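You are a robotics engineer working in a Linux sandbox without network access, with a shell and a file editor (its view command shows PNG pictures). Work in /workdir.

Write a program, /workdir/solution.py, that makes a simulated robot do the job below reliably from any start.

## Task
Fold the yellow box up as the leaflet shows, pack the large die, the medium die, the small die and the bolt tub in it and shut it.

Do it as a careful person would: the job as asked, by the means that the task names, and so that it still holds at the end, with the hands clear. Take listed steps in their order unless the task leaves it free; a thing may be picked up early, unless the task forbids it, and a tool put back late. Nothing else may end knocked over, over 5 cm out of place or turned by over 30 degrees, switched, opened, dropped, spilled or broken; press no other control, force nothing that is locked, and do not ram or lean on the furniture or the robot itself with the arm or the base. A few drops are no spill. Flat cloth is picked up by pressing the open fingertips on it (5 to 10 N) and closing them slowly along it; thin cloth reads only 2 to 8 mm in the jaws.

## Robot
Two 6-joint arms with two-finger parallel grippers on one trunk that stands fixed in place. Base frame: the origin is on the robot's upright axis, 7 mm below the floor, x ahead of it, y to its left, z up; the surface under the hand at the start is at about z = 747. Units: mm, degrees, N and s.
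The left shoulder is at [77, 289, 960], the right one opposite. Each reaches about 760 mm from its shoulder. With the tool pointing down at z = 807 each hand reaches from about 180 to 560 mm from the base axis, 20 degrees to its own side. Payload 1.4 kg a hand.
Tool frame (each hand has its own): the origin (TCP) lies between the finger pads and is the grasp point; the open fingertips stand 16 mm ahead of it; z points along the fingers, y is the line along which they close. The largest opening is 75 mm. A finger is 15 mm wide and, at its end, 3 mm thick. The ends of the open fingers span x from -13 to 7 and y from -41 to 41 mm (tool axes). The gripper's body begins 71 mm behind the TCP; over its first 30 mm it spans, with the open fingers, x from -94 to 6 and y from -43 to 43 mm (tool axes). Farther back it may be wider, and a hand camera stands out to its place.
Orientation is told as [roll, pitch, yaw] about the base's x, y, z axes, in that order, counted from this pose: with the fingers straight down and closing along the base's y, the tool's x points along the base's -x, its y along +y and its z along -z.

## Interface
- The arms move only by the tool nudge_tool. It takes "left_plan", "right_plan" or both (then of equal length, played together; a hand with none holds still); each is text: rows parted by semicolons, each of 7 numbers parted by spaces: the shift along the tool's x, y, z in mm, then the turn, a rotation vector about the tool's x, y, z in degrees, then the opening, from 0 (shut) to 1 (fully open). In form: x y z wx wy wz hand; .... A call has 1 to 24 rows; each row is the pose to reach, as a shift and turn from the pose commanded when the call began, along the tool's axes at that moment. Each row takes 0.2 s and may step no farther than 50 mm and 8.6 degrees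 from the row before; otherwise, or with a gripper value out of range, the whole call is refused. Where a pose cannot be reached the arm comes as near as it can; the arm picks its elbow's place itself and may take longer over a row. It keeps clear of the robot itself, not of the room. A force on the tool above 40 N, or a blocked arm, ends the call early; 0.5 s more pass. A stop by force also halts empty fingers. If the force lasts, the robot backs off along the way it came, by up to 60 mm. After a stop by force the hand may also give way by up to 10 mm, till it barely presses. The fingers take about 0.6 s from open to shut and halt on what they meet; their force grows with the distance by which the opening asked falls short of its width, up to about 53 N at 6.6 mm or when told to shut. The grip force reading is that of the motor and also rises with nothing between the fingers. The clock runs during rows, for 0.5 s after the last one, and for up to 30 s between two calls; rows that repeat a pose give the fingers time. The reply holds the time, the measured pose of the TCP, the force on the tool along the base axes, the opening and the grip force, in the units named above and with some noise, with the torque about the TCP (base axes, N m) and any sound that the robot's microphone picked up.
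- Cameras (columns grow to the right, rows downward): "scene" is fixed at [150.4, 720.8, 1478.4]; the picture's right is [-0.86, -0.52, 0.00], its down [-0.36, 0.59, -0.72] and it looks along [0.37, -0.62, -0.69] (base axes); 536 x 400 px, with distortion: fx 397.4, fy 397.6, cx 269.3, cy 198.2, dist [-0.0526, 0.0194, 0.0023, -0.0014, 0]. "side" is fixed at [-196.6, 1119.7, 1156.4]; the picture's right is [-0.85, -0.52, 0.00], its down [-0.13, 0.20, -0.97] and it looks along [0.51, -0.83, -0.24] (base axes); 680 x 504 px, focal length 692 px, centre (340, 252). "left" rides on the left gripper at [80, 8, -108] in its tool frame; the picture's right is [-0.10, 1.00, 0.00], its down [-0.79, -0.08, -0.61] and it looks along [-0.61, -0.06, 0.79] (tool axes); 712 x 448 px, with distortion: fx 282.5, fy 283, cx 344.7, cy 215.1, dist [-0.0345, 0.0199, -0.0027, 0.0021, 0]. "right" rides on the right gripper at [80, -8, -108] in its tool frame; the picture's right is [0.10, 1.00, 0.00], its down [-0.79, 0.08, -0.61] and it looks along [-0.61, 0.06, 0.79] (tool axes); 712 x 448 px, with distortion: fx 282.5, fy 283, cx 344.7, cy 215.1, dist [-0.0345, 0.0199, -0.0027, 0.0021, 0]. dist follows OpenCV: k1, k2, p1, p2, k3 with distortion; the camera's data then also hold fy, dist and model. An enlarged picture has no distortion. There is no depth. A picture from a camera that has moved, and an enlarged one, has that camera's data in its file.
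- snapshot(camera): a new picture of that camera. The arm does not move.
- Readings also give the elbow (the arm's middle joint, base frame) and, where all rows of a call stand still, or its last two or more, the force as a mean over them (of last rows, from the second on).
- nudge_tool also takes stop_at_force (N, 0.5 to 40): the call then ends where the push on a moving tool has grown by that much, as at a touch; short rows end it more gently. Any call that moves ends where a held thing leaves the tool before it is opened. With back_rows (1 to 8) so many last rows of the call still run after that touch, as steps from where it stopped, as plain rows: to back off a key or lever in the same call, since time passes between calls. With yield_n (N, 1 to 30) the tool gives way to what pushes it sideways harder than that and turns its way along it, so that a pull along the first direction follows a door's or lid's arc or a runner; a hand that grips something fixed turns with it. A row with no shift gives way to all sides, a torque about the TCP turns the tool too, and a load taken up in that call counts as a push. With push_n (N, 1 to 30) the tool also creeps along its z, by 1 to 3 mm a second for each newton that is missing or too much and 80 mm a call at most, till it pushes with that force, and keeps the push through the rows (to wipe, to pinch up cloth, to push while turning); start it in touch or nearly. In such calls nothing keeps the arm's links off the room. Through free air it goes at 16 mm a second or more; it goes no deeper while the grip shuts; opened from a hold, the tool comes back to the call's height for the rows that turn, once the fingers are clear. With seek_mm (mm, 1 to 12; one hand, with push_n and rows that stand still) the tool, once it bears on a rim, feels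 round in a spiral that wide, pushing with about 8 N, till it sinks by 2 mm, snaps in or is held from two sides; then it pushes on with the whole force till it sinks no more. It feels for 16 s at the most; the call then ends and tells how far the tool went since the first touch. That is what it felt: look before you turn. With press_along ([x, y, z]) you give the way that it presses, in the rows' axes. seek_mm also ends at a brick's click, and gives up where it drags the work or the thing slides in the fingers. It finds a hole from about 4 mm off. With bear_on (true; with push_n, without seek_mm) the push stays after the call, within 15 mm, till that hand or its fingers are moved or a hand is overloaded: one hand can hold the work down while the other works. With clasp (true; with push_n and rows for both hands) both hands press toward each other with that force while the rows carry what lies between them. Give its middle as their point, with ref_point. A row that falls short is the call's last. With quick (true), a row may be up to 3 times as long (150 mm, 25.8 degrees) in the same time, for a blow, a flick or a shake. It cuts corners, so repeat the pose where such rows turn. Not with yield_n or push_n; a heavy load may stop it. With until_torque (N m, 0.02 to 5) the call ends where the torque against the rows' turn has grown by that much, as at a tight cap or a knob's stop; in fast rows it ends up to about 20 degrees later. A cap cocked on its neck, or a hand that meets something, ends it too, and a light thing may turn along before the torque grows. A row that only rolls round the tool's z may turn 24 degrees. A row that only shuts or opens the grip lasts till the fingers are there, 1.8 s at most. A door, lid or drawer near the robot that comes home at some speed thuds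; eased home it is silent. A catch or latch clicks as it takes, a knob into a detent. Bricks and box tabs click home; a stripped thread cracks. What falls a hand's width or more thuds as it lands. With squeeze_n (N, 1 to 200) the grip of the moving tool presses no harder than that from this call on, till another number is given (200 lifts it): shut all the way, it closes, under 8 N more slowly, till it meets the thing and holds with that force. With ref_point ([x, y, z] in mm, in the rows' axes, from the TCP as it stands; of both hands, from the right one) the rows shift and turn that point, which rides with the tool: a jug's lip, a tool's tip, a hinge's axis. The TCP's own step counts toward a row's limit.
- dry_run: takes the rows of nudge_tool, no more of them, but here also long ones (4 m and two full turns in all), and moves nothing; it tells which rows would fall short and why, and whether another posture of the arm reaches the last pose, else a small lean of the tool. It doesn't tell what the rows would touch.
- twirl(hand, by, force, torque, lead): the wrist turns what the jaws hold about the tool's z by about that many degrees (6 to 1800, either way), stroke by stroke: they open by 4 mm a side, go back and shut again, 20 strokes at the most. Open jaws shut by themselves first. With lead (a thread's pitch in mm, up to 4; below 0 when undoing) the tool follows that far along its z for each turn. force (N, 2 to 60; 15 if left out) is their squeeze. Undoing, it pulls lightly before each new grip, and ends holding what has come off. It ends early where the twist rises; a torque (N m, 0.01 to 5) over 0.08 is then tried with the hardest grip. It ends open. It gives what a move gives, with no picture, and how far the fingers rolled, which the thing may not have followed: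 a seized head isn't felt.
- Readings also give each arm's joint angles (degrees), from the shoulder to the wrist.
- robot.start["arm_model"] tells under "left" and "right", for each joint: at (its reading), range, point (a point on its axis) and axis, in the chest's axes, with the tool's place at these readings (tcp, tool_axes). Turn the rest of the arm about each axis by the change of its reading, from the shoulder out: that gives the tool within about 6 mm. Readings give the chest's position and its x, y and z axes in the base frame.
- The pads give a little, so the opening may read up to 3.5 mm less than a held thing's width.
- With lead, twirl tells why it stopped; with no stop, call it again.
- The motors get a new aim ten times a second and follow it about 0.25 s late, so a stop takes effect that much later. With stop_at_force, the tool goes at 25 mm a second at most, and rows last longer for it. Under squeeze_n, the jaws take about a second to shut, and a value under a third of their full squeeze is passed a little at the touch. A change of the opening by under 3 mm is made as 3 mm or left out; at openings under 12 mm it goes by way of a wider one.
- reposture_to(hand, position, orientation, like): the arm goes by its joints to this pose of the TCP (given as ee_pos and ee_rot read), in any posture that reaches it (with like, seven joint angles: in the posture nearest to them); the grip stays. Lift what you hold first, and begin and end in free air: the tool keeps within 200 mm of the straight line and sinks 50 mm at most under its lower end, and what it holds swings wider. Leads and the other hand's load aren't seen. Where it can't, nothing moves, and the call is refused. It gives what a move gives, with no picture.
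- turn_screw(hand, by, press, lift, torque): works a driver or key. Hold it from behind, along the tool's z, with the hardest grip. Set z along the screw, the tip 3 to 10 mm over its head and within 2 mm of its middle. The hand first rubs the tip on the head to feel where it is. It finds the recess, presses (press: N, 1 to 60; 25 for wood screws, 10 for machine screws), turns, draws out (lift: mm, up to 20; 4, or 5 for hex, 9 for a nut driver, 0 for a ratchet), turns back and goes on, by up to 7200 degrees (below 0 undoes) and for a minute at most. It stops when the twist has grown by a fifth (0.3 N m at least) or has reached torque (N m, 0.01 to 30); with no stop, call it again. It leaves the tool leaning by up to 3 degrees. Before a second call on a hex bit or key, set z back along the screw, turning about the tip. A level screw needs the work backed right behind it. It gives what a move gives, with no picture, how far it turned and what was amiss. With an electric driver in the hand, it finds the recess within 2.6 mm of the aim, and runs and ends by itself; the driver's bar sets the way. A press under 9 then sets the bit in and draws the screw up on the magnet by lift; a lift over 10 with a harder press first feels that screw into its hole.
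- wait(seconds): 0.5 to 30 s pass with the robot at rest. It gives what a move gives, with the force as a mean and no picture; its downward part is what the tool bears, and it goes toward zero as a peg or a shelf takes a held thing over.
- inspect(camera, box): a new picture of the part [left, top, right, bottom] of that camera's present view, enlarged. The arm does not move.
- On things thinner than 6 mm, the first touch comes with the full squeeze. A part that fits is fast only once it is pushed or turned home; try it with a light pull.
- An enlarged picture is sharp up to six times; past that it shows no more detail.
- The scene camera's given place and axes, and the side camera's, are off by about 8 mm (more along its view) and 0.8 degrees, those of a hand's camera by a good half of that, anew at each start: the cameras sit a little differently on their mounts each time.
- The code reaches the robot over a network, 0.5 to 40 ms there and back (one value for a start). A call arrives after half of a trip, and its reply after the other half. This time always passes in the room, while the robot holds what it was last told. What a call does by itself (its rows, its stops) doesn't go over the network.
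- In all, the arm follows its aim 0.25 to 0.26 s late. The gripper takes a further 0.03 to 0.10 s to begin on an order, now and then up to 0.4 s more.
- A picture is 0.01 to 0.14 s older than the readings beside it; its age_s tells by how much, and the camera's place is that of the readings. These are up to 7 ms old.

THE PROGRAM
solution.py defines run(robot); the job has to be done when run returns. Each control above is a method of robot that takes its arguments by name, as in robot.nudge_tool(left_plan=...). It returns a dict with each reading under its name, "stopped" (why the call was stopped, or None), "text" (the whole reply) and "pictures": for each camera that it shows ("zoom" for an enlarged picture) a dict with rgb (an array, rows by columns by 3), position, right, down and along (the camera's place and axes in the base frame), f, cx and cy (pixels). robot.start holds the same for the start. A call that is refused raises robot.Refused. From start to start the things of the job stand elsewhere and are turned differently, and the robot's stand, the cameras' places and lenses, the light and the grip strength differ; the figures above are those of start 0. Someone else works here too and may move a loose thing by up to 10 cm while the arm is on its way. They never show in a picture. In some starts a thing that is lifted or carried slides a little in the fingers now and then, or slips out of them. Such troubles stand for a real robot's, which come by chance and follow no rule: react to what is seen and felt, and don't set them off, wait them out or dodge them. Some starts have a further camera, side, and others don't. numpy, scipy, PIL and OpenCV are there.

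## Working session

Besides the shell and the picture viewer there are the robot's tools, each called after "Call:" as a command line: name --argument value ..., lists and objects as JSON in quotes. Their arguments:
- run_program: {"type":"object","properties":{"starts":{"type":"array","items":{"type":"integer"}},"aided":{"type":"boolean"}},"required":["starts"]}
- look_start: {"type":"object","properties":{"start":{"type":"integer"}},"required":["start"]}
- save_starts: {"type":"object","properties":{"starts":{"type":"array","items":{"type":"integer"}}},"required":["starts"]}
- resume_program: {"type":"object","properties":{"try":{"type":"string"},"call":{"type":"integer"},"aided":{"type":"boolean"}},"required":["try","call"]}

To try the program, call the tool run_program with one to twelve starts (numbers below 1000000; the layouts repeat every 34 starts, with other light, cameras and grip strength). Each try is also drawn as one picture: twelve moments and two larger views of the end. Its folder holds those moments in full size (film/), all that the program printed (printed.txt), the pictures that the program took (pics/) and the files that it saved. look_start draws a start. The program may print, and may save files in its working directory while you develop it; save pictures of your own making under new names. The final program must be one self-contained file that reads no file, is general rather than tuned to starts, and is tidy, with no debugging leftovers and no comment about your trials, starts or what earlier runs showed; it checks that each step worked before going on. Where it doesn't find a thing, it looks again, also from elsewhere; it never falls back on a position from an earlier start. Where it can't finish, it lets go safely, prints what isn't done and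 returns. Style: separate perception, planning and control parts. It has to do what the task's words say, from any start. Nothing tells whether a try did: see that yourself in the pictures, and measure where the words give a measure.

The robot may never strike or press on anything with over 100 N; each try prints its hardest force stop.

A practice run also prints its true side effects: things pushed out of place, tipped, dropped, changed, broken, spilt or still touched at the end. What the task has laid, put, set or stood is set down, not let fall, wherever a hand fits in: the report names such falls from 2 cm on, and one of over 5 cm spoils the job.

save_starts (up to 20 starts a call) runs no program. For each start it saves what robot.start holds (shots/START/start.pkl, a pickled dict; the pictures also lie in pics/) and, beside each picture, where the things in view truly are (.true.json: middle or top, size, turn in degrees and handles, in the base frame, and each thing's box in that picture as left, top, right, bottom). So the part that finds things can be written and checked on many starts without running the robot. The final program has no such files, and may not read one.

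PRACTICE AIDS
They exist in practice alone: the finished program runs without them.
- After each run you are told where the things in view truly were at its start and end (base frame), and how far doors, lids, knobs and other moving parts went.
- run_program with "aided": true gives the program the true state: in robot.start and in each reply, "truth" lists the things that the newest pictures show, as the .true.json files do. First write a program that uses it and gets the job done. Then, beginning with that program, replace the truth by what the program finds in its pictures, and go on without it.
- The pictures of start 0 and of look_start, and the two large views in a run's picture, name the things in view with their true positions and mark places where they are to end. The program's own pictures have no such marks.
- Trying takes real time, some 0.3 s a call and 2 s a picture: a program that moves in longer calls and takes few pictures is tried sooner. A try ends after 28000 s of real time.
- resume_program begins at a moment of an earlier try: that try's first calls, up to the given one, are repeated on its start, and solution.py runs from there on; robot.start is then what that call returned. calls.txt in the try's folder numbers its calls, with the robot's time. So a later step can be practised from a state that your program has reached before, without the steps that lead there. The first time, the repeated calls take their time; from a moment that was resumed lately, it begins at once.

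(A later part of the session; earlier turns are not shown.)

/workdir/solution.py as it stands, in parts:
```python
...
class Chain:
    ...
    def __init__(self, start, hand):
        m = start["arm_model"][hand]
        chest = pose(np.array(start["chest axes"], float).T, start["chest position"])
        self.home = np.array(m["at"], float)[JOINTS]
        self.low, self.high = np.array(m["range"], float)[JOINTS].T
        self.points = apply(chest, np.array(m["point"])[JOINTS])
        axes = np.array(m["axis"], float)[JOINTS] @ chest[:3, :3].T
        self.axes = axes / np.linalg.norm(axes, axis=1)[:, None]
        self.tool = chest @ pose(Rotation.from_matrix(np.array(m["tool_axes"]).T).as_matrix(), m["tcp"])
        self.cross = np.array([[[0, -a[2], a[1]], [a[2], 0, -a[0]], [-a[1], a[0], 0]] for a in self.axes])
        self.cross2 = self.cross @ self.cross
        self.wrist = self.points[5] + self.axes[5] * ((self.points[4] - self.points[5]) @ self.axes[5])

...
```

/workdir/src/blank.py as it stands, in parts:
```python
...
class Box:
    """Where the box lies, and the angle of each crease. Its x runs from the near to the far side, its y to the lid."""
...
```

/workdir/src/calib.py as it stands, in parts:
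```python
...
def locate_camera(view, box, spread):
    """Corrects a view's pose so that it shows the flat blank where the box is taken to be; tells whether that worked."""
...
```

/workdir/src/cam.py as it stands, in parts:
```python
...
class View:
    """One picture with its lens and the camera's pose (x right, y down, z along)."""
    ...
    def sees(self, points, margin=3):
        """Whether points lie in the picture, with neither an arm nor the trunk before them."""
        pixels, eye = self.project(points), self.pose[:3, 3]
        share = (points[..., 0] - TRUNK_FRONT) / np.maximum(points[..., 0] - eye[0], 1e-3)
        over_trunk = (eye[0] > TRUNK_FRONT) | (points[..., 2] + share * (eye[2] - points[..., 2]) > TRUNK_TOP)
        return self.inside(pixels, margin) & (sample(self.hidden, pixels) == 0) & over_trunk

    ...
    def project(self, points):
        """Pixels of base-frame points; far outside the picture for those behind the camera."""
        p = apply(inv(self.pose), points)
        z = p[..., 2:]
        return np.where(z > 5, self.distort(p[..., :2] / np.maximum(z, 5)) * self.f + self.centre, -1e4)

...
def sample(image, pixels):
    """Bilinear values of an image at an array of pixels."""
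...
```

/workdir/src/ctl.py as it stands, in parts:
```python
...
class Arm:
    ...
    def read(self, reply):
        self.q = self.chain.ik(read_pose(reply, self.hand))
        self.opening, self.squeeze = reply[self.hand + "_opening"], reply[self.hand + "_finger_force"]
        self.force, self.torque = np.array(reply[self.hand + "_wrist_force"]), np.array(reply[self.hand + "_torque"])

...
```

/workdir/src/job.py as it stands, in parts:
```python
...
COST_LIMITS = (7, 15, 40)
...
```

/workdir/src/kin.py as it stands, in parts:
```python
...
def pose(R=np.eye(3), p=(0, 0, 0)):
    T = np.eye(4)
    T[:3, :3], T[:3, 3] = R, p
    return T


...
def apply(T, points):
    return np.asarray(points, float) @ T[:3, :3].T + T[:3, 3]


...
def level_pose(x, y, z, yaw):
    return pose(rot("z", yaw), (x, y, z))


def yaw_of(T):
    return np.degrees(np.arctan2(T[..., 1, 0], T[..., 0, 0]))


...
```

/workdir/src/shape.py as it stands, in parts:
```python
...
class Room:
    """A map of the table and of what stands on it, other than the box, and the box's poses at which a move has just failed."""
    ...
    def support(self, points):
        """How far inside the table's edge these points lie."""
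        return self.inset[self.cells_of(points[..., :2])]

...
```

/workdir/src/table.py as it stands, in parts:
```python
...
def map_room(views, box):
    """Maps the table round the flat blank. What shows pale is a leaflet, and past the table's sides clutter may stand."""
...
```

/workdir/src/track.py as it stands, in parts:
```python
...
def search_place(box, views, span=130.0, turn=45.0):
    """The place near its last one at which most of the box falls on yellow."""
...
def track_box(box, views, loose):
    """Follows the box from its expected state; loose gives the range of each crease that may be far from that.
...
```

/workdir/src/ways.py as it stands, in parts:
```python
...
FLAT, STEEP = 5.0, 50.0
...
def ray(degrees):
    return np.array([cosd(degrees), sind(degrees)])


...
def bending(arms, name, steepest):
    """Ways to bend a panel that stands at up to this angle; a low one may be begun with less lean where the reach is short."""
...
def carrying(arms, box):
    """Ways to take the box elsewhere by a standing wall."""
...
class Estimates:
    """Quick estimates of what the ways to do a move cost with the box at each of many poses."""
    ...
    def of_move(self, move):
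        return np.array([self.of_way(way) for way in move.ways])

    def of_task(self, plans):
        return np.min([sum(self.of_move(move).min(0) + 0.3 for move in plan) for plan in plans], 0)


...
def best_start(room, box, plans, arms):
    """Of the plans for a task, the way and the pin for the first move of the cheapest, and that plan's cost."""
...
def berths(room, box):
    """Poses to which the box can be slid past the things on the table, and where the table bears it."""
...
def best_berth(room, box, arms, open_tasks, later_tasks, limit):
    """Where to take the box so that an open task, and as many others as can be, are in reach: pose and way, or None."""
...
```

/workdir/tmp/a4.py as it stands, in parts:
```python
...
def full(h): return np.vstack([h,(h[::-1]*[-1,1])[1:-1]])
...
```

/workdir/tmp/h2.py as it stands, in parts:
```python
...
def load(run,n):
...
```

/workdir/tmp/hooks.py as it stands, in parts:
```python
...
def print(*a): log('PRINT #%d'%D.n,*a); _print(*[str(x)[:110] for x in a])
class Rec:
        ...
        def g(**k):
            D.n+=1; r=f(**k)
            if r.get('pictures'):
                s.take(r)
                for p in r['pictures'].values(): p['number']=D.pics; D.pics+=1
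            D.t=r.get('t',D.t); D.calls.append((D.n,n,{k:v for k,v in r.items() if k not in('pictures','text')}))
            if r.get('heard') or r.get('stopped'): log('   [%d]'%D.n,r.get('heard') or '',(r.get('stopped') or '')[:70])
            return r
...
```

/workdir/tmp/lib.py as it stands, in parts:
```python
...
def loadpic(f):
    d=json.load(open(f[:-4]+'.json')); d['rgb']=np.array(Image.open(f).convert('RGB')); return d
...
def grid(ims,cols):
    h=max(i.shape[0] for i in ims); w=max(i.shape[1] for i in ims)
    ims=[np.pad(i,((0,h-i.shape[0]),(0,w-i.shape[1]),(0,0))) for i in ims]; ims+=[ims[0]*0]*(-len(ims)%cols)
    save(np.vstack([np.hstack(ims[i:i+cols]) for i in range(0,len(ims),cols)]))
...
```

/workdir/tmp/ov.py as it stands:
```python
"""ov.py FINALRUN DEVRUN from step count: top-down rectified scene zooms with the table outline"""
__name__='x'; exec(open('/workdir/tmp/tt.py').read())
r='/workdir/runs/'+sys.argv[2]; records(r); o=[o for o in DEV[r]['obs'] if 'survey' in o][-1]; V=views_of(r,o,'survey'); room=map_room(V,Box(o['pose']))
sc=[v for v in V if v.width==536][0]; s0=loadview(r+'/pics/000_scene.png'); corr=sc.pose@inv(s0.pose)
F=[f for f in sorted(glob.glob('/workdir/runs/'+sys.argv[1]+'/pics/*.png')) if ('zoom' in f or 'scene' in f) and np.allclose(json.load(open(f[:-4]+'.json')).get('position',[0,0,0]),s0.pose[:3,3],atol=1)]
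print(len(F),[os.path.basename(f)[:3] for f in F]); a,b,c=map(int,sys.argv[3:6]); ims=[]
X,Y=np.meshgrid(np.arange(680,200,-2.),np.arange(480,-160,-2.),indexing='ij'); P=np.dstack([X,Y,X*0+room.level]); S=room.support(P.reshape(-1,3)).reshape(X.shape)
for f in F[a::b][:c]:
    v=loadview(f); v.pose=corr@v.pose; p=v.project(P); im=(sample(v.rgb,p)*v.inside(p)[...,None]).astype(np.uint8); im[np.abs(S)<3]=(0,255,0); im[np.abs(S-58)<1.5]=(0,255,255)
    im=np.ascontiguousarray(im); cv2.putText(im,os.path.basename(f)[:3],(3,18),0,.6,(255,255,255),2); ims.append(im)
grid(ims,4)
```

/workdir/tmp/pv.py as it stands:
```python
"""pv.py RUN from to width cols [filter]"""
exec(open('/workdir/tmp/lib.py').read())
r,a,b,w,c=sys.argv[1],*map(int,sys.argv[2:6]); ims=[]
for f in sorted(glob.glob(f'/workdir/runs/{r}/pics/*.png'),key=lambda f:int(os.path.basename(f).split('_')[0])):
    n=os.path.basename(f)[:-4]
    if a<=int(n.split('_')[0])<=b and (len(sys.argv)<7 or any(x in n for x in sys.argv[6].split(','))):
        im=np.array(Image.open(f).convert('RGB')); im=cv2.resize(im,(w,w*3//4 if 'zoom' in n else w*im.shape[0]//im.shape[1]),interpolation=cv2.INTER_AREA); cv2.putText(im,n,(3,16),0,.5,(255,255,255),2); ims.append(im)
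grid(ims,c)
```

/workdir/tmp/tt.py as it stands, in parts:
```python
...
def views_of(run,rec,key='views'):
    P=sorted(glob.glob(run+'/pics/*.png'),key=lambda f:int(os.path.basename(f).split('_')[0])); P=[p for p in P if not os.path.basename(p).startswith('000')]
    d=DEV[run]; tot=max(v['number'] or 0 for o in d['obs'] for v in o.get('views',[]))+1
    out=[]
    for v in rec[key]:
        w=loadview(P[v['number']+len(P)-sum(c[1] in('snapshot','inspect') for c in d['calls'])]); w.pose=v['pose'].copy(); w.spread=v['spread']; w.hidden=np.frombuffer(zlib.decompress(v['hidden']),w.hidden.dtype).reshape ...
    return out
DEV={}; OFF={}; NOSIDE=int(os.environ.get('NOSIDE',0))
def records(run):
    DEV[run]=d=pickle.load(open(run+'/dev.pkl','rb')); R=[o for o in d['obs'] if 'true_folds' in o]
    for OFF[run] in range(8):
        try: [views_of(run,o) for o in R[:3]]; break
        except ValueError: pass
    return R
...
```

View /workdir/tmp/m.png

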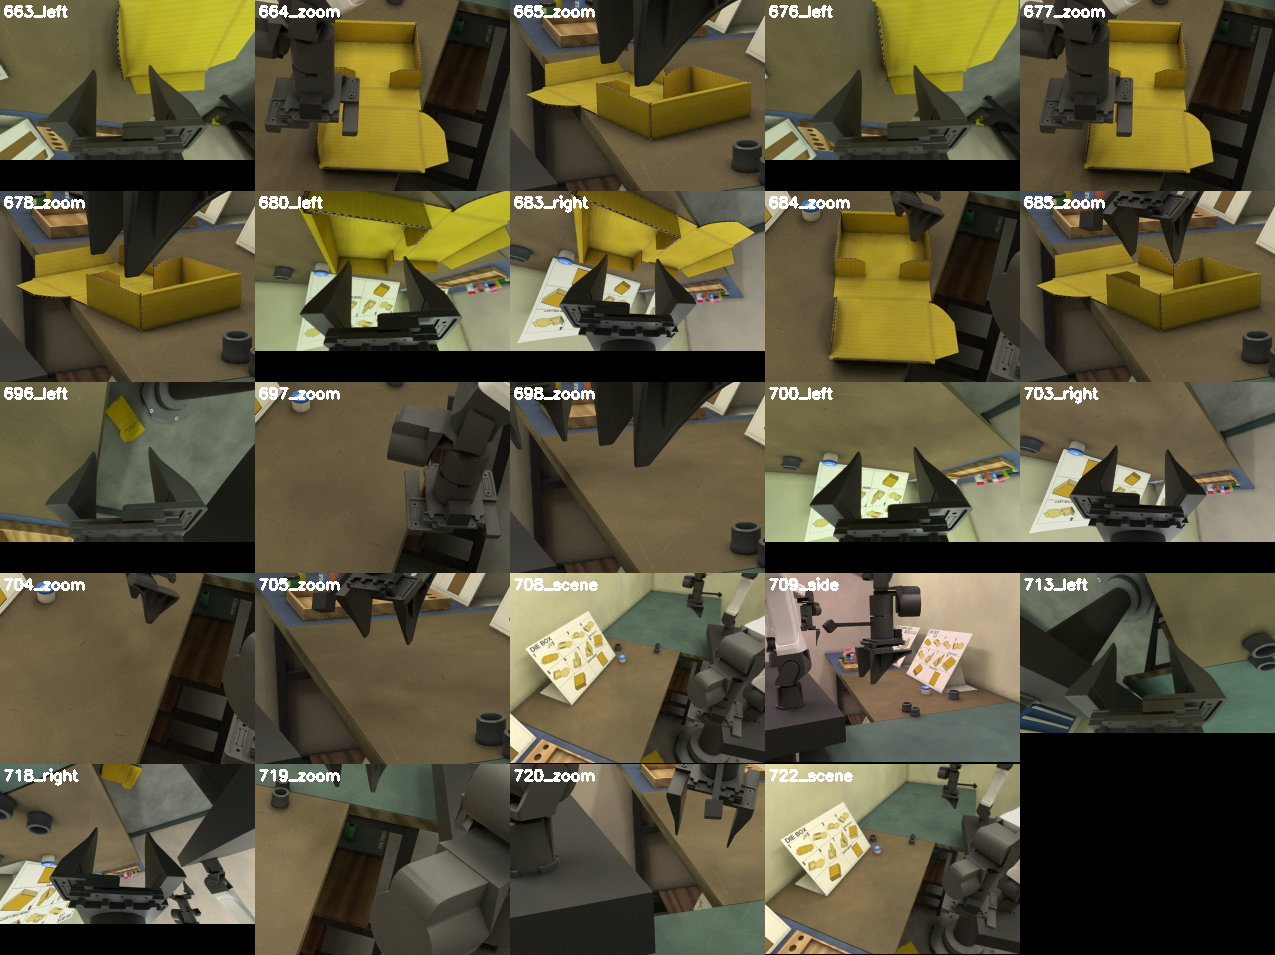

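```bash
cd /workdir; cat > tmp/pl.py <<'E'
"""setup(FINALRUN,DEVRUN,pics,folds,guess): bench as surveyed, box as in the pictures"""
exec(open('/workdir/tmp/h2.py').read())
def setup(fin,dev,pics,folds,guess):
    d=pickle.load(open(f'/workdir/runs/{dev}/dev.pkl','rb')); b,d=load(dev,min(d['states'])); V=[]
    for n,cam in pics:
        v=View(loadpic(glob.glob(f'/workdir/runs/{fin}/pics/{n:03d}_*.png')[0]),b.eyes.gains[cam]); v.pose=b.eyes.corrections[cam]@v.pose; V.append(v)
    box=Box(level_pose(*guess[:2],b.room.level,guess[2]),folds)
    if V: box=track_box(search_place(box,V),V,{})
    b.box=box; print('box',box.pose[:3,3],yaw_of(box.pose)); return b
FOLDED={**dict.fromkeys(['near_side','far_side','front','top','inner','near_front_ear','far_front_ear','near_back_ear','far_back_ear'],90)}
E
cat tmp/h2.py; cat > tmp/a.py <<'E'
exec(open('/workdir/tmp/pl.py').read())
b=setup('158_start642','159_start642',[(684,'scene'),(685,'side')],{**FOLDED,'far_wing':92,'flap':55},(430,60,12))
b.room.items[1].place[:2]=(470,-193)
arms=b.rig.arms; m=bending(arms,'near_wing',STEEP); w,p,c=best_start(b.room,b.box,[[m]],arms); print(c,b.room.support(apply(b.box.pose,w.presses)))
P=berths(b.room,b.box); E=Estimates(b.room,P); now=E.of_task([[m]]); carry=carrying(arms,b.box); C=E.of_move(carry); C=(C+C[:,:1]).min(0)
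print(len(P))
for k in np.argsort(now)[:12]: print(P[k][:2,3],yaw_of(P[k]).round(),now[k].round(1),C[k].round(1))
for l in COST_LIMITS:
    r=best_berth(b.room,b.box,arms,[[[m]]],[],l); print(l,r and (r[1][:2,3],yaw_of(r[1])))
E
python tmp/a.py; python tmp/ov.py 158_start640 159_start640 2 3 16; cat src/plan.py | sed -n 1,126p
```

```text
"""h2.py RUN call: loads a checkpoint as bench b (offline)"""
exec(open('/workdir/tmp/lib.py').read()); import zlib,time
def load(run,n):
    d=pickle.load(open(glob.glob(f'/workdir/runs/{run}/dev.pkl')[0],'rb')); S=pickle.loads(zlib.decompress(d['states'][n])); st=S['start']
    for p in st['pictures'].values(): p['rgb']=np.zeros(p['rgb'],np.uint8)
    b=Bench(type('R',(),dict(start=st)))
    for a,x in zip(b.rig.arms,S['arms']): x.pop('chain'); a.__dict__.update(x)
    b.room=Room(*S['room'][0]); b.room.items=[Item(n) for n in ITEM_PROFILES]
    for i,x in zip(b.room.items,S['room'][1]): i.place=x['place']
    b.box=Box(*S['box']); b.rests=S['rests']; b.eyes.corrections=S['corr']; return b,d
box [462.9 101.7 731.4] 14.277693676813271
64.3 [-24.  -83.6]
855
[445. 160.] -20.0 3.2 0.0
[430. 120.] -30.0 3.3 0.0
[430. 220.] -30.0 3.5 0.0
[535.  40.] 30.0 4.4 1.0
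[535.  60.] 30.0 4.4 0.8
[535.  20.] 30.0 4.4 0.9
[535.   0.] 40.0 4.5 0.9
[535.  80.] 30.0 4.5 0.4
[505. -60.] 20.0 4.7 0.9
[505. -40.] 20.0 4.7 0.9
[505. -20.] 20.0 4.7 0.9
[505.   0.] 20.0 4.7 0.8
7 (array([445., 160.]), np.float64(-20.0))
15 (array([445., 160.]), np.float64(-20.0))
40 (array([445., 160.]), np.float64(-20.0))
52 ['000', '060', '061', '065', '093', '105', '118', '130', '145', '157', '179', '199', '213', '224', '236', '248', '260', '269', '279', '290', '295', '312', '321', '333', '339', '351', '359', '370', '378', '389', '399', '405', '417', '429', '438', '443', '462', '470', '499', '521', '533', '547', '559', '580', '591', '604', '614', '619', '630', '633', '642', '645']
# ====================================================================================================
# Planning: free routes, ways to make each move, and places for the box and the items
# ====================================================================================================

def all_attitudes():
    """Tool orientations, upright or tilted up to 40 degrees any way, and their tilts."""
    tilts = [(0, 0)] + list(product((10, 20, 30, 40), range(0, 360, 30)))
    R = [rot([-sind(way), cosd(way), 0], tilt) @ rot("z", heading) @ TOOL_DOWN
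         for tilt, way in tilts for heading in range(0, 360, 15)]
    return np.array(R), np.repeat([tilt for tilt, _ in tilts], 24)


ATTITUDES, TILTS = all_attitudes()
JOINT_STEPS = np.array([4.0, 4.5, 4.5, 6.5, 6.5, 7.5])


def shortfall(value, least, scale):
    """A cost that is nil down to the least value wanted and grows steeply below it."""
    return (np.maximum(least - value, 0) / scale) ** 4


def strain(arm, q):
    """Cost of postures near a joint's limit or with the arm stretched out."""
    slack = arm.slack(q)
    return shortfall(slack, 13, 5) + 100 * (slack < 3) + (np.maximum(60 - q[..., 2], 0) / 15) ** 2


def crowding(room, arm, q, opening):
    """Cost of postures near the trunk or the things on the table."""
    balls = arm_balls(arm, q, opening)
    trunk = np.minimum(trunk_clearance(balls), trunk_clearance(arm_balls(arm, q, opening, as_read=True)))
    return shortfall(trunk, 24, 10) + shortfall(room.clearance(balls), 16, 7)


def raised(arm, T, level):
    """Motor angles with the fingertips raised to a level, and drawn in if the reach asks for it."""
    T = above(T, max(0, level - tip_of(T)[2]))
    inward = unit((arm.chain.points[0] - T[:3, 3]) * [1, 1, 0])
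    q = arm.angles(np.array([pose(p=inward * pull) @ T for pull in range(0, 160, 10)]))
    return np.clip(q[(arm.slack(q) > 4).argmax()], arm.chain.low + 2, arm.chain.high - 2)


def detours(room, arm, goal, end):
    """Lists of postures by which to go to a goal, the most direct first: over the top, swinging drawn in, or round the trunk."""
    for height in (0, 75, 110, 160, 240):
        first, last = (raised(arm, T, room.level + height) for T in (arm.aim, goal))
        yield [arm.q_aim, first, last, end]
        if height > 100:
            middle = arm.pose_at((first + last) / 2)
            rounds = [raised(arm, pose(p=(0, arm.side * aside, 0)) @ middle, room.level + height) for aside in (90, 170)]
            for via in [np.r_[last[0], first[1:]], np.r_[first[0], last[1:]], *rounds]:
                yield [arm.q_aim, first, via, last, end]


def route(room, box, arm, other, goal, opening, carried=0.0):
    """Motor angles, row by row, that take a hand through free air to a pose, and by how much (mm) they lack room.

    No more room is asked for than the start and the goal have; to the box, more the farther the hand is from them."""
    end = arm.solve(goal)[0]
    best = (np.inf, None)
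    for stops in detours(room, arm, goal, end):
        rows = np.vstack([np.linspace(a, b, int(np.ceil(np.max(np.abs(b - a) / JOINT_STEPS) - 0.02)) + 1)[1:]
                          for a, b in zip(stops, stops[1:])] + [end])
        q = np.vstack([arm.q_aim, rows])
        centres, radii = balls = arm_balls(arm, q, opening)
        gaps = np.array([box.clearance(balls) - carried, room.clearance(balls) - carried, trunk_clearance(balls),
                         (centres[..., 2] - radii).min(1) - room.level,
                         arm_clearance(arm, q, opening, other, other.q_aim, other.opening)])
        from_ends = np.linalg.norm(centres[:, 0] - centres[[0, -1], None, 0], axis=-1)
        gain = np.multiply.outer([0.25, 0, 0, 0, 0], np.maximum(from_ends - 30, 0))
        wanted = np.minimum([[18], [22], [25], [25], [55]], (gaps[:, [0, -1], None] - 3 + gain).min(1))
        lack = (wanted - gaps).max()
        if lack < best[0]:
            best = (lack, rows)
        if lack <= 0:
            break
    return best[1], best[0]


def in_hand_view(arm, poses, points):
    """For tool poses, how large each point looks to the hand camera: nil where the fingers or the frame hide it."""
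    cameras = poses @ arm.mount
    local = (points - cameras[..., None, :3, 3]) @ cameras[..., :3, :3]
    depth = np.maximum(local[..., 2], 1)
    across, down = np.abs(local[..., 0]) / depth, local[..., 1] / depth
    return ((across < 1.15) & (down > -0.7) & (down < np.clip(across - 0.5, 0, 0.6))) * 200 / np.linalg.norm(local, axis=-1)


def lookouts(room, box, arm, other, points, heights=(80, 130), count=150):
    """Free postures from which the hand camera has the best view of some points, the best first."""
    tips = np.array(list(product(range(240, 600, 40), arm.side * np.arange(-280, 480, 40), room.level + np.array(heights))))
    tips = tips[np.argsort(np.linalg.norm(tips - points.mean(0), axis=1))[:90 * len(heights)]]
    poses = poses_of(ATTITUDES[TILTS <= 30][::5, None], tips).reshape(-1, 4, 4)
    q = arm.angles(poses)
    easy = strain(arm, q) < 0.3
    q = q[easy][np.argsort(-in_hand_view(arm, poses[easy], points).sum(1))[:4 * count]]
    free = (trunk_clearance(arm_balls(arm, q, JAWS)) > 40) & (room.clearance(arm_balls(arm, q, JAWS)) > 35)
    free &= box.clearance(arm_balls(arm, q, JAWS)) > 22
    return q[free & (arm_clearance(arm, q, JAWS, other, other.q_aim, other.opening) > 70)][:count]


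def spread_out(postures, count, start):
    """A few postures that differ most from each other, in an order that is quick to go through."""
    picked = [postures[0]]
    while len(picked) < count:
        gaps = np.linalg.norm((postures[:, None] - picked) * [2, 1.5, 1, 1, 1.5, 0.6], axis=-1)
        picked.append(postures[gaps.min(1).argmax()])
    tour = [start]
    while picked:
        tour.append(picked.pop(int(np.argmin([np.abs((q - tour[-1]) / JOINT_STEPS).max() for q in picked]))))
    return tour[1:]


def resting_pose(room, box, arm, eyes):
    """A pose to the arm's own side in which it hides little of the work from the fixed cameras."""
    tips = np.array(list(product((230, 280, 330, 380), arm.side * np.arange(400, 660, 50), [room.level + 190])))
    attitudes = np.array([rot("z", arm.side * heading) @ TOOL_DOWN for heading in (0, 40, 80)])
    poses = poses_of(attitudes[:, None], tips).reshape(-1, 4, 4)
    q = arm.angles(poses)
    centres, radii = arm_balls(arm, q, JAWS)
    cost = strain(arm, q) + crowding(room, arm, q, JAWS) + np.abs(poses[:, 1, 3]) / 1500
    work = apply(box.pose, list(product((-130, 0, 130), (-300, -150, -70, 70, 150, 280), [20])))
    for eye, weight in zip(eyes, (2, 0.7)):
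        aside = np.linalg.norm(np.cross(centres[..., None, :] - eye, unit(work - eye)), axis=-1)
        cost = cost + weight * (aside < radii[:, None]).any(1).mean(1)
    return poses[cost.argmin()]
```

View /workdir/tmp/m.png

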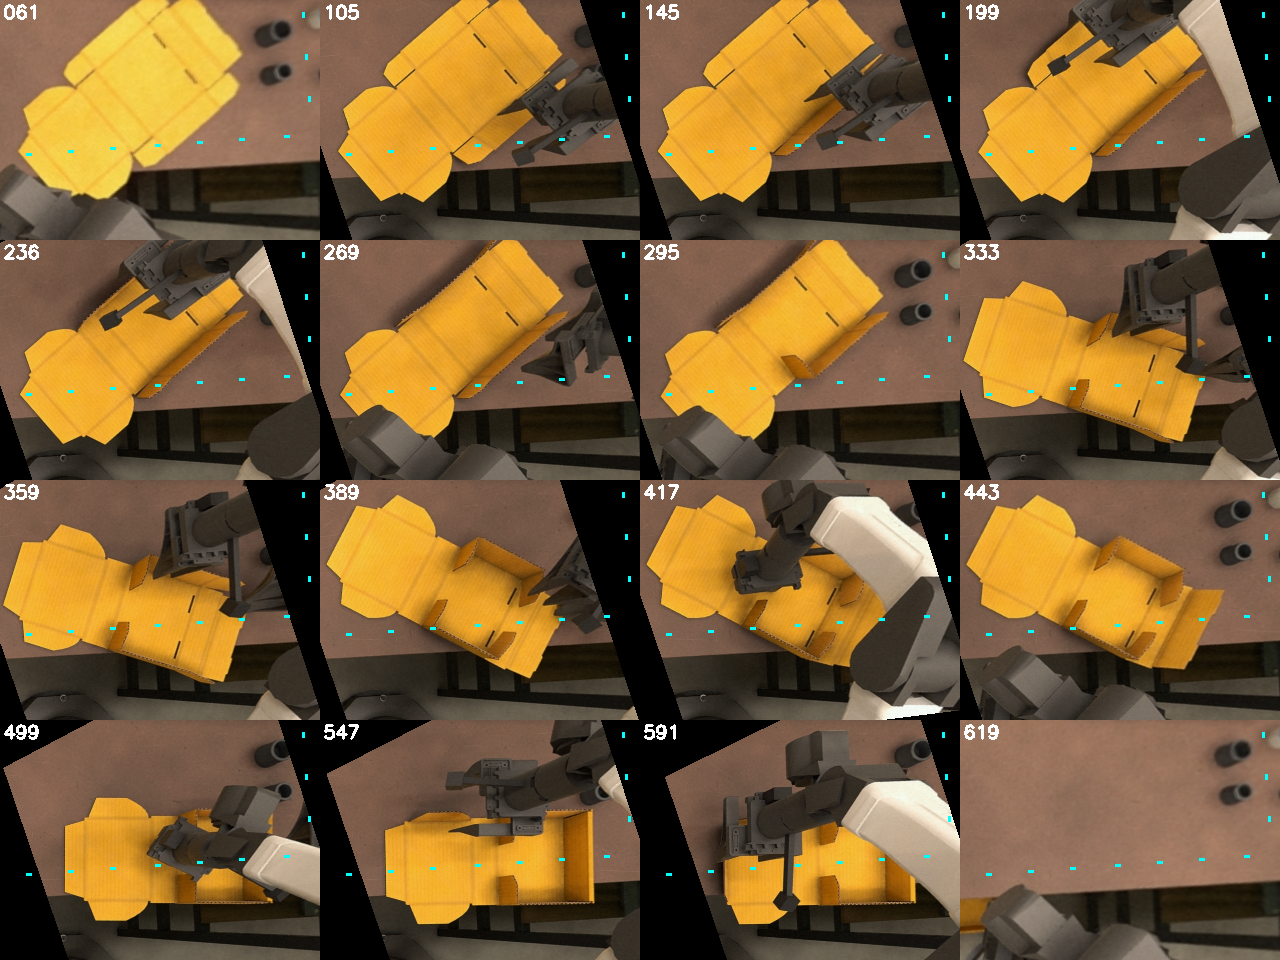

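```bash
cd /workdir; cat tmp/tt.py | head -30; cat > tmp/a.py <<'E'
exec(open('/workdir/tmp/lib.py').read())
for s in (640,642):
    A,B=(sorted(glob.glob(f'/workdir/runs/{r}_start{s}/pics/0[0-6]*.png')) for r in (158,159))
    print([(os.path.basename(a)[:5],os.path.basename(b)[:5],round(float(np.linalg.norm(np.subtract(loadpic(a)['position'],loadpic(b)['position']))))) for a,b in zip(A,B) if 'zoom' not in a])
E
python tmp/a.py; grep -n "class Room" -A52 src/shape.py; diff <(python - <<'E'
print(open('/workdir/tmp/final_158.py').read(),end='')
E
) runs/158_start642/solution.py | head
```

```text
"""tt.py RUNGLOB...: offline tracker test on recorded observations"""
exec(open('/workdir/tmp/lib.py').read()); import zlib
def views_of(run,rec,key='views'):
    P=sorted(glob.glob(run+'/pics/*.png'),key=lambda f:int(os.path.basename(f).split('_')[0])); P=[p for p in P if not os.path.basename(p).startswith('000')]
    d=DEV[run]; tot=max(v['number'] or 0 for o in d['obs'] for v in o.get('views',[]))+1
    out=[]
    for v in rec[key]:
        w=loadview(P[v['number']+len(P)-sum(c[1] in('snapshot','inspect') for c in d['calls'])]); w.pose=v['pose'].copy(); w.spread=v['spread']; w.hidden=np.frombuffer(zlib.decompress(v['hidden']),w.hidden.dtype).reshape(w.hidden.shape).copy(); out.append(w)
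    return out
DEV={}; OFF={}; NOSIDE=int(os.environ.get('NOSIDE',0))
def records(run):
    DEV[run]=d=pickle.load(open(run+'/dev.pkl','rb')); R=[o for o in d['obs'] if 'true_folds' in o]
    for OFF[run] in range(8):
        try: [views_of(run,o) for o in R[:3]]; break
        except ValueError: pass
    return R
if __name__=='__main__':
  for run in sorted(sum((glob.glob('/workdir/runs/'+a+'*') for a in sys.argv[1:]),[])):
    R=records(run); t0=time.time(); out=[]
    for o in R:
        V=views_of(run,o); b=track_box(Box(o['pose'],o['folds']),V:=V[:len(V)-NOSIDE],o['loose']); t=Box(b.pose,o['true_folds']).folds
        if m:=[n for n in o['loose'] if is_missing(b,V,n)]: out.append(f"#{o['n']} MISSING {m}")
        bad=[f'{n} {t[m]:.0f}/{b.folds[m]:.0f}' for n in NAMES[1:] if n!='top' and n in o['fresh'] and abs(t[m:='roll' if n=='inner' else n]-b.folds[m])>7]
        if 'yellow box' in o['fresh'] and gap(b.pose,o['true_pose'])[0]>4: bad.append('POSE %.0f'%gap(b.pose,o['true_pose'])[0])
        if bad: out.append(f"#{o['n']} "+' '.join(bad))
    print(run[14:],len(R),'%.1fs'%((time.time()-t0)/len(R)),'; '.join(out))
[('000_l', '000_l', 0), ('000_r', '000_r', 0), ('000_s', '000_s', 0), ('000_s', '000_s', 0), ('007_l', '007_l', 1), ('010_l', '011_l', 1), ('014_l', '014_l', 1), ('017_l', '018_l', 0), ('021_l', '021_l', 2), ('024_l', '025_l', 1), ('028_l', '028_l', 1), ('035_r', '035_r', 1), ('038_r', '038_r', 1), ('042_r', '042_r', 1), ('045_r', '045_r', 2), ('049_r', '049_r', 0), ('052_r', '052_r', 1), ('056_r', '056_r', 1), ('061_s', '061_s', 0), ('063_s', '063_s', 0), ('069_r', '069_r', 2)]
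[('000_l', '000_l', 0), ('000_r', '000_r', 0), ('000_s', '000_s', 0), ('000_s', '000_s', 0), ('007_l', '007_l', 0), ('011_l', '011_l', 0), ('014_l', '014_l', 1), ('018_l', '018_l', 1), ('021_l', '021_l', 0), ('025_l', '025_l', 1), ('028_l', '028_l', 1), ('035_r', '035_r', 1), ('038_r', '038_r', 42), ('042_r', '042_r', 1), ('045_r', '045_r', 1), ('049_r', '049_r', 1), ('052_r', '052_r', 0), ('056_r', '056_r', 1), ('060_s', '060_s', 0), ('062_s', '062_s', 0), ('068_r', '068_r', 1)]
50:class Room:
51-    """A map of the table and of what stands on it, other than the box, and the box's poses at which a move has just failed."""
52-    CELL = 6.0
53-    CORNER = np.array([0.0, -720.0])
54-    CELLS = np.stack(np.meshgrid(np.arange(170), np.arange(260), indexing="ij"), -1) * CELL + CORNER
55-
56-    def __init__(self, level, table, fixtures):
57-        self.level, self.items, self.setbacks = level, [], []
58-        self.inset = (distance_transform_edt(table) - distance_transform_edt(~table)) * self.CELL
59-        free = fixtures[..., None] <= np.arange(70) * self.CELL
60-        free[0, 0] = False
61-        self.field = ((distance_transform_edt(free) - 0.5) * self.CELL).astype(np.float32)
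62-
63-    def cells_of(self, points):
64-        cells = np.rint((points - np.r_[self.CORNER, self.level][:points.shape[-1]]) / self.CELL).astype(int)
65-        return tuple(np.moveaxis(np.clip(cells, 0, np.array(self.field.shape[:points.shape[-1]]) - 1), -1, 0))
66-
67-    def distance(self, points, without=None):
68-        """From points to the nearest thing on the table."""
69-        least = self.field[self.cells_of(points)]
70-        for item in self.items:
71-            if item is not without and item.place is not None:
72-                x, y, z = np.moveaxis(points - item.place, -1, 0)
73-                least = np.minimum(least, np.maximum(np.hypot(x, y) - item.radius, z - item.height))
74-        return least
75-
76-    def support(self, points):
77-        """How far inside the table's edge these points lie."""
78-        return self.inset[self.cells_of(points[..., :2])]
79-
80-    def clearance(self, balls, without=None):
81-        return (self.distance(balls[0], without) - balls[1]).min(-1)
82-
83-    def places(self, inset):
84-        """Points of the table at least so far inside its edge."""
85-        cells = self.CELLS[(self.inset > inset) & (self.CELLS[..., 0] > TRUNK_FRONT + 20)]
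86-        return np.c_[cells, np.full(len(cells), self.level)]
```

```bash
cd /workdir; cat > tmp/a.py <<'E'
__name__='x'; exec(open('/workdir/tmp/tt.py').read()); ims=[]
for s in (640,642):
    r=f'/workdir/runs/159_start{s}'; records(r); d=DEV[r]; o=[o for o in d['obs'] if 'survey' in o][-1]; V=views_of(r,o,'survey'); S=pickle.loads(zlib.decompress(d['states'][min(d['states'])])); box=Box(o['pose'])
    for run in (159,158):
        F=[f for f in sorted(glob.glob(f'/workdir/runs/{run}_start{s}/pics/0[0-6]*.png')) if 'zoom' not in f and '000' not in f][:16]; W=[]
        for f,v in zip(F,V):
            cam=f[:-4].split('_')[-1]; w=View(loadpic(f),S['gains'][cam]); w.pose=v.pose.copy(); w.hidden=v.hidden; w.spread=v.spread
            if cam in('left','right'): locate_camera(w,box,[4.,25.])
            W.append(w)
        room=map_room(W,box); v=W[-2]
        cells=np.dstack([Room.CELLS,np.full(Room.CELLS.shape[:2],room.level)]); im=np.clip(sample(v.smooth,v.project(cells))*1.5*v.sees(cells)[...,None],0,255).astype(np.uint8)
        im[(room.inset>0)&(room.inset<7)]=(0,255,0); ims.append(cv2.resize(im[::-1,::-1],None,fx=1.2,fy=1.2)); print(s,run,room.support(box.pose[None,:3,3]),Room(*S['room'][0]).support(box.pose[None,:3,3]))
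grid(ims,4)
E
python tmp/a.py; sed -n '600,652p' runs/158_start642/calls.txt | awk '{printf "%s %s %s; ",$1,$2,substr($4,1,3)}'; cat runs/158_start642/pics/696_left.json | tr -d ' \n'; cat runs/158_start642/pics/676_left.json | tr -d ' \n'
```

```text
640 159 [189.5] [189.5]
640 158 [189.5] [189.5]
642 159 [132.] [132.]
642 158 [132.] [132.]
600 1246.9 nud; 601 1248.9 nud; 602 1254.3 nud; 603 1255.6 nud; 604 1261.0 nud; 605 1262.1 nud; 606 1262.2 sna; 607 1262.2 ins; 608 1262.2 ins; 609 1265.0 nud; 610 1266.1 nud; 611 1267.0 nud; 612 1268.0 nud; 613 1270.9 nud; 614 1272.9 nud; 615 1278.2 nud; 616 1283.3 nud; 617 1288.5 nud; 618 1288.5 sna; 619 1288.5 ins; 620 1288.6 ins; 621 1292.4 nud; 622 1292.4 sna; 623 1297.4 nud; 624 1302.1 nud; 625 1302.1 sna; 626 1302.2 ins; 627 1302.2 ins; 628 1310.9 nud; 629 1314.2 nud; 630 1315.6 nud; 631 1316.5 nud; 632 1317.4 nud; 633 1320.2 nud; 634 1325.0 nud; 635 1330.9 nud; 636 1334.2 nud; 637 1339.4 nud; 638 1339.4 sna; 639 1339.5 ins; 640 1339.5 ins; 641 1344.9 nud; 642 1344.9 sna; 643 1349.9 nud; 644 1354.6 nud; 645 1354.6 sna; 646 1354.6 ins; 647 1354.7 ins; 648 1366.2 nud; 649 1366.2 sna; 650 1366.3 sna; 651 1374.9 nud; 652 1380.2 nud; {"position":[338.6,157.6,924.7],"right":[-0.9924,-0.1223,0.0088],"down":[-0.104,0.8774,0.4685],"along":[-0.0651,0.464,-0.8835],"f":282.5,"cx":344.7,"cy":215.1,"fy":283.0,"dist":[-0.0345,0.0199,-0.0027,0.0021,0],"model":"radial","age_s":0.108}{"position":[516.9,172.0,911.6],"right":[-0.9927,-0.1151,0.0343],"down":[-0.0696,0.7837,0.6171],"along":[-0.0979,0.6104,-0.7861],"f":282.5,"cx":344.7,"cy":215.1,"fy":283.0,"dist":[-0.0345,0.0199,-0.0027,0.0021,0],"model":"radial","age_s":0.124}
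```

View /workdir/tmp/m.png

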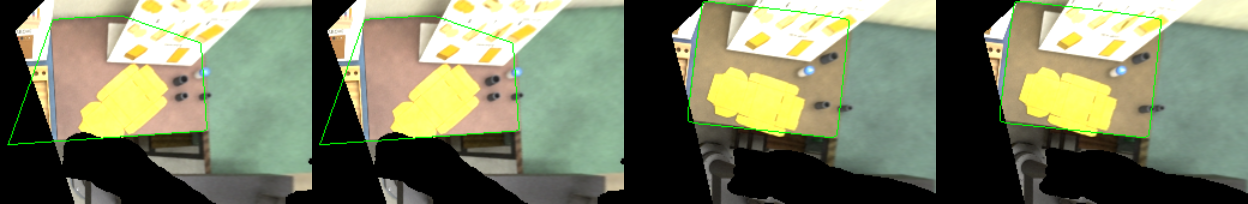

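```bash
cd /workdir; python tmp/mk.py final; diff solution.py tmp/final_158.py | head; python tmp/pv.py 158_start640 495 612 212 6 zoom,left; cp tmp/m.png tmp/m2.png;  python tmp/pv.py 158_start642 536 660 212 6 zoom,left
```

```text
2625 lines
```

View /workdir/tmp/m2.png

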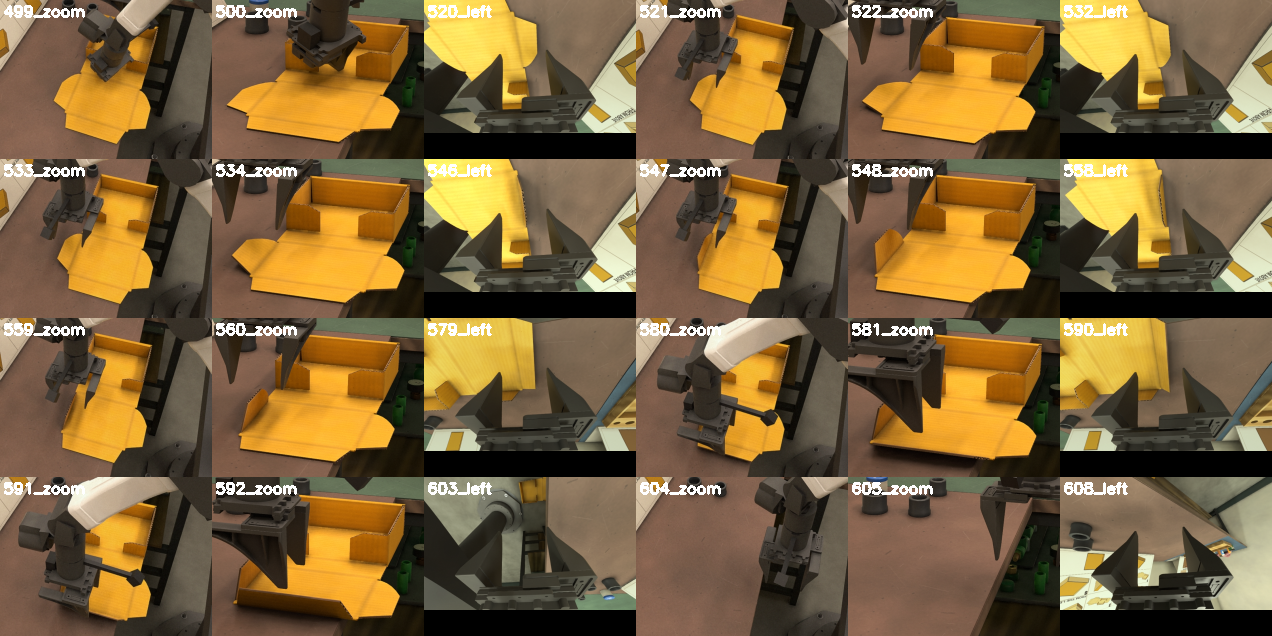

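View /workdir/tmp/m.png

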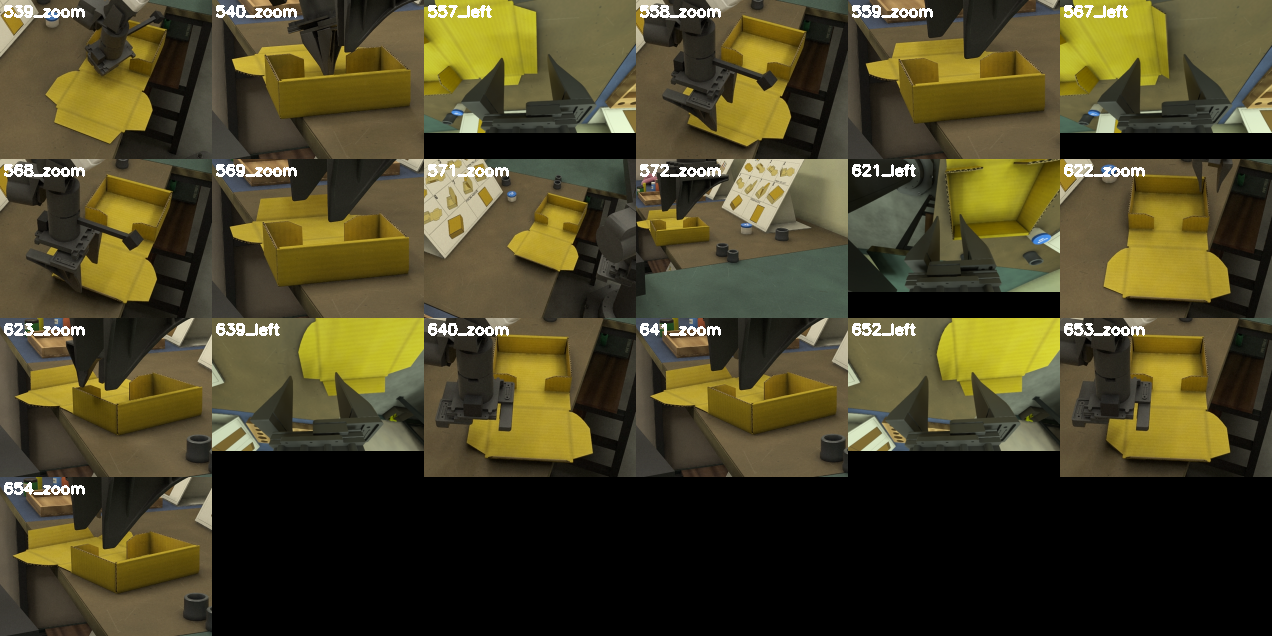

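```bash
cd /workdir; cat > tmp/eb.py <<'E'
__name__='x'; exec(open('/workdir/tmp/tt.py').read()); ims=[]
def survey_of(r):
    records(r); d=DEV[r]; o=[o for o in d['obs'] if 'survey' in o][-1]; V=views_of(r,o,'survey'); S=pickle.loads(zlib.decompress(d['states'][min(d['states'])]))
    P=sorted(glob.glob(r+'/pics/*.png'),key=lambda f:int(os.path.basename(f).split('_')[0])); P=[p for p in P if not os.path.basename(p).startswith('000')]; W=[]
    for rec,v in zip(o['survey'],V):
        f=P[rec['number']+len(P)-sum(c[1] in('snapshot','inspect') for c in d['calls'])]; w=View(loadpic(f),S['gains'][f[:-4].split('_')[-1]]); w.pose,w.hidden,w.spread,w.cam=v.pose,v.hidden,v.spread,f[:-4].split('_')[-1]; W.append(w)
    DEV.pop(r); return W,Box(o['pose'])
if sys.argv[1]=='strips':
  for r in sorted(sum((glob.glob('/workdir/runs/'+a+'*') for a in sys.argv[2:]),[])):
    W,box=survey_of(r); te=table_edge; G=[]
    def spy(e,m,h,f):
        x=te(e,m,h,f); G.append((x[0],h,((Room.CELLS-m)@ray(h))[x[1]].max())); return x
    table_edge=spy; map_room(W,box); table_edge=te
    _,h,dist=max(zip(G[::2],G[1::2]),key=lambda g:g[0][0]+g[1][0])[0]
    O,A=np.meshgrid(np.arange(-55,25,1.),np.arange(-380,380,5.),indexing='ij'); P=np.dstack([box.pose[:2,3]+(dist+O)[...,None]*ray(h)+A[...,None]*ray(h+90),O*0+box.pose[2,3]])
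    W=W[-2:]+sorted(W[:-2],key=lambda v:-v.sees(P).sum())[:6]
    for v in W:
        im=(sample(v.rgb,v.project(P))*v.sees(P)[...,None]).clip(0,255).astype(np.uint8).copy(); im[55,::4]=(0,255,0); im[35,::8]=(0,255,255)
        cv2.putText(im,'%s %.1f'%(v.cam[:2],((v.pose[:2,3]-box.pose[:2,3])@ray(h)-dist)/(v.pose[2,3]-box.pose[2,3])),(2,12),0,.4,(255,255,255),1); ims.append(np.pad(im,((0,3),(0,4),(0,0))))
  grid(ims,8)
E
python tmp/eb.py strips 159 157_start61 157_start62[2-6]
```

```text
(no output)
```

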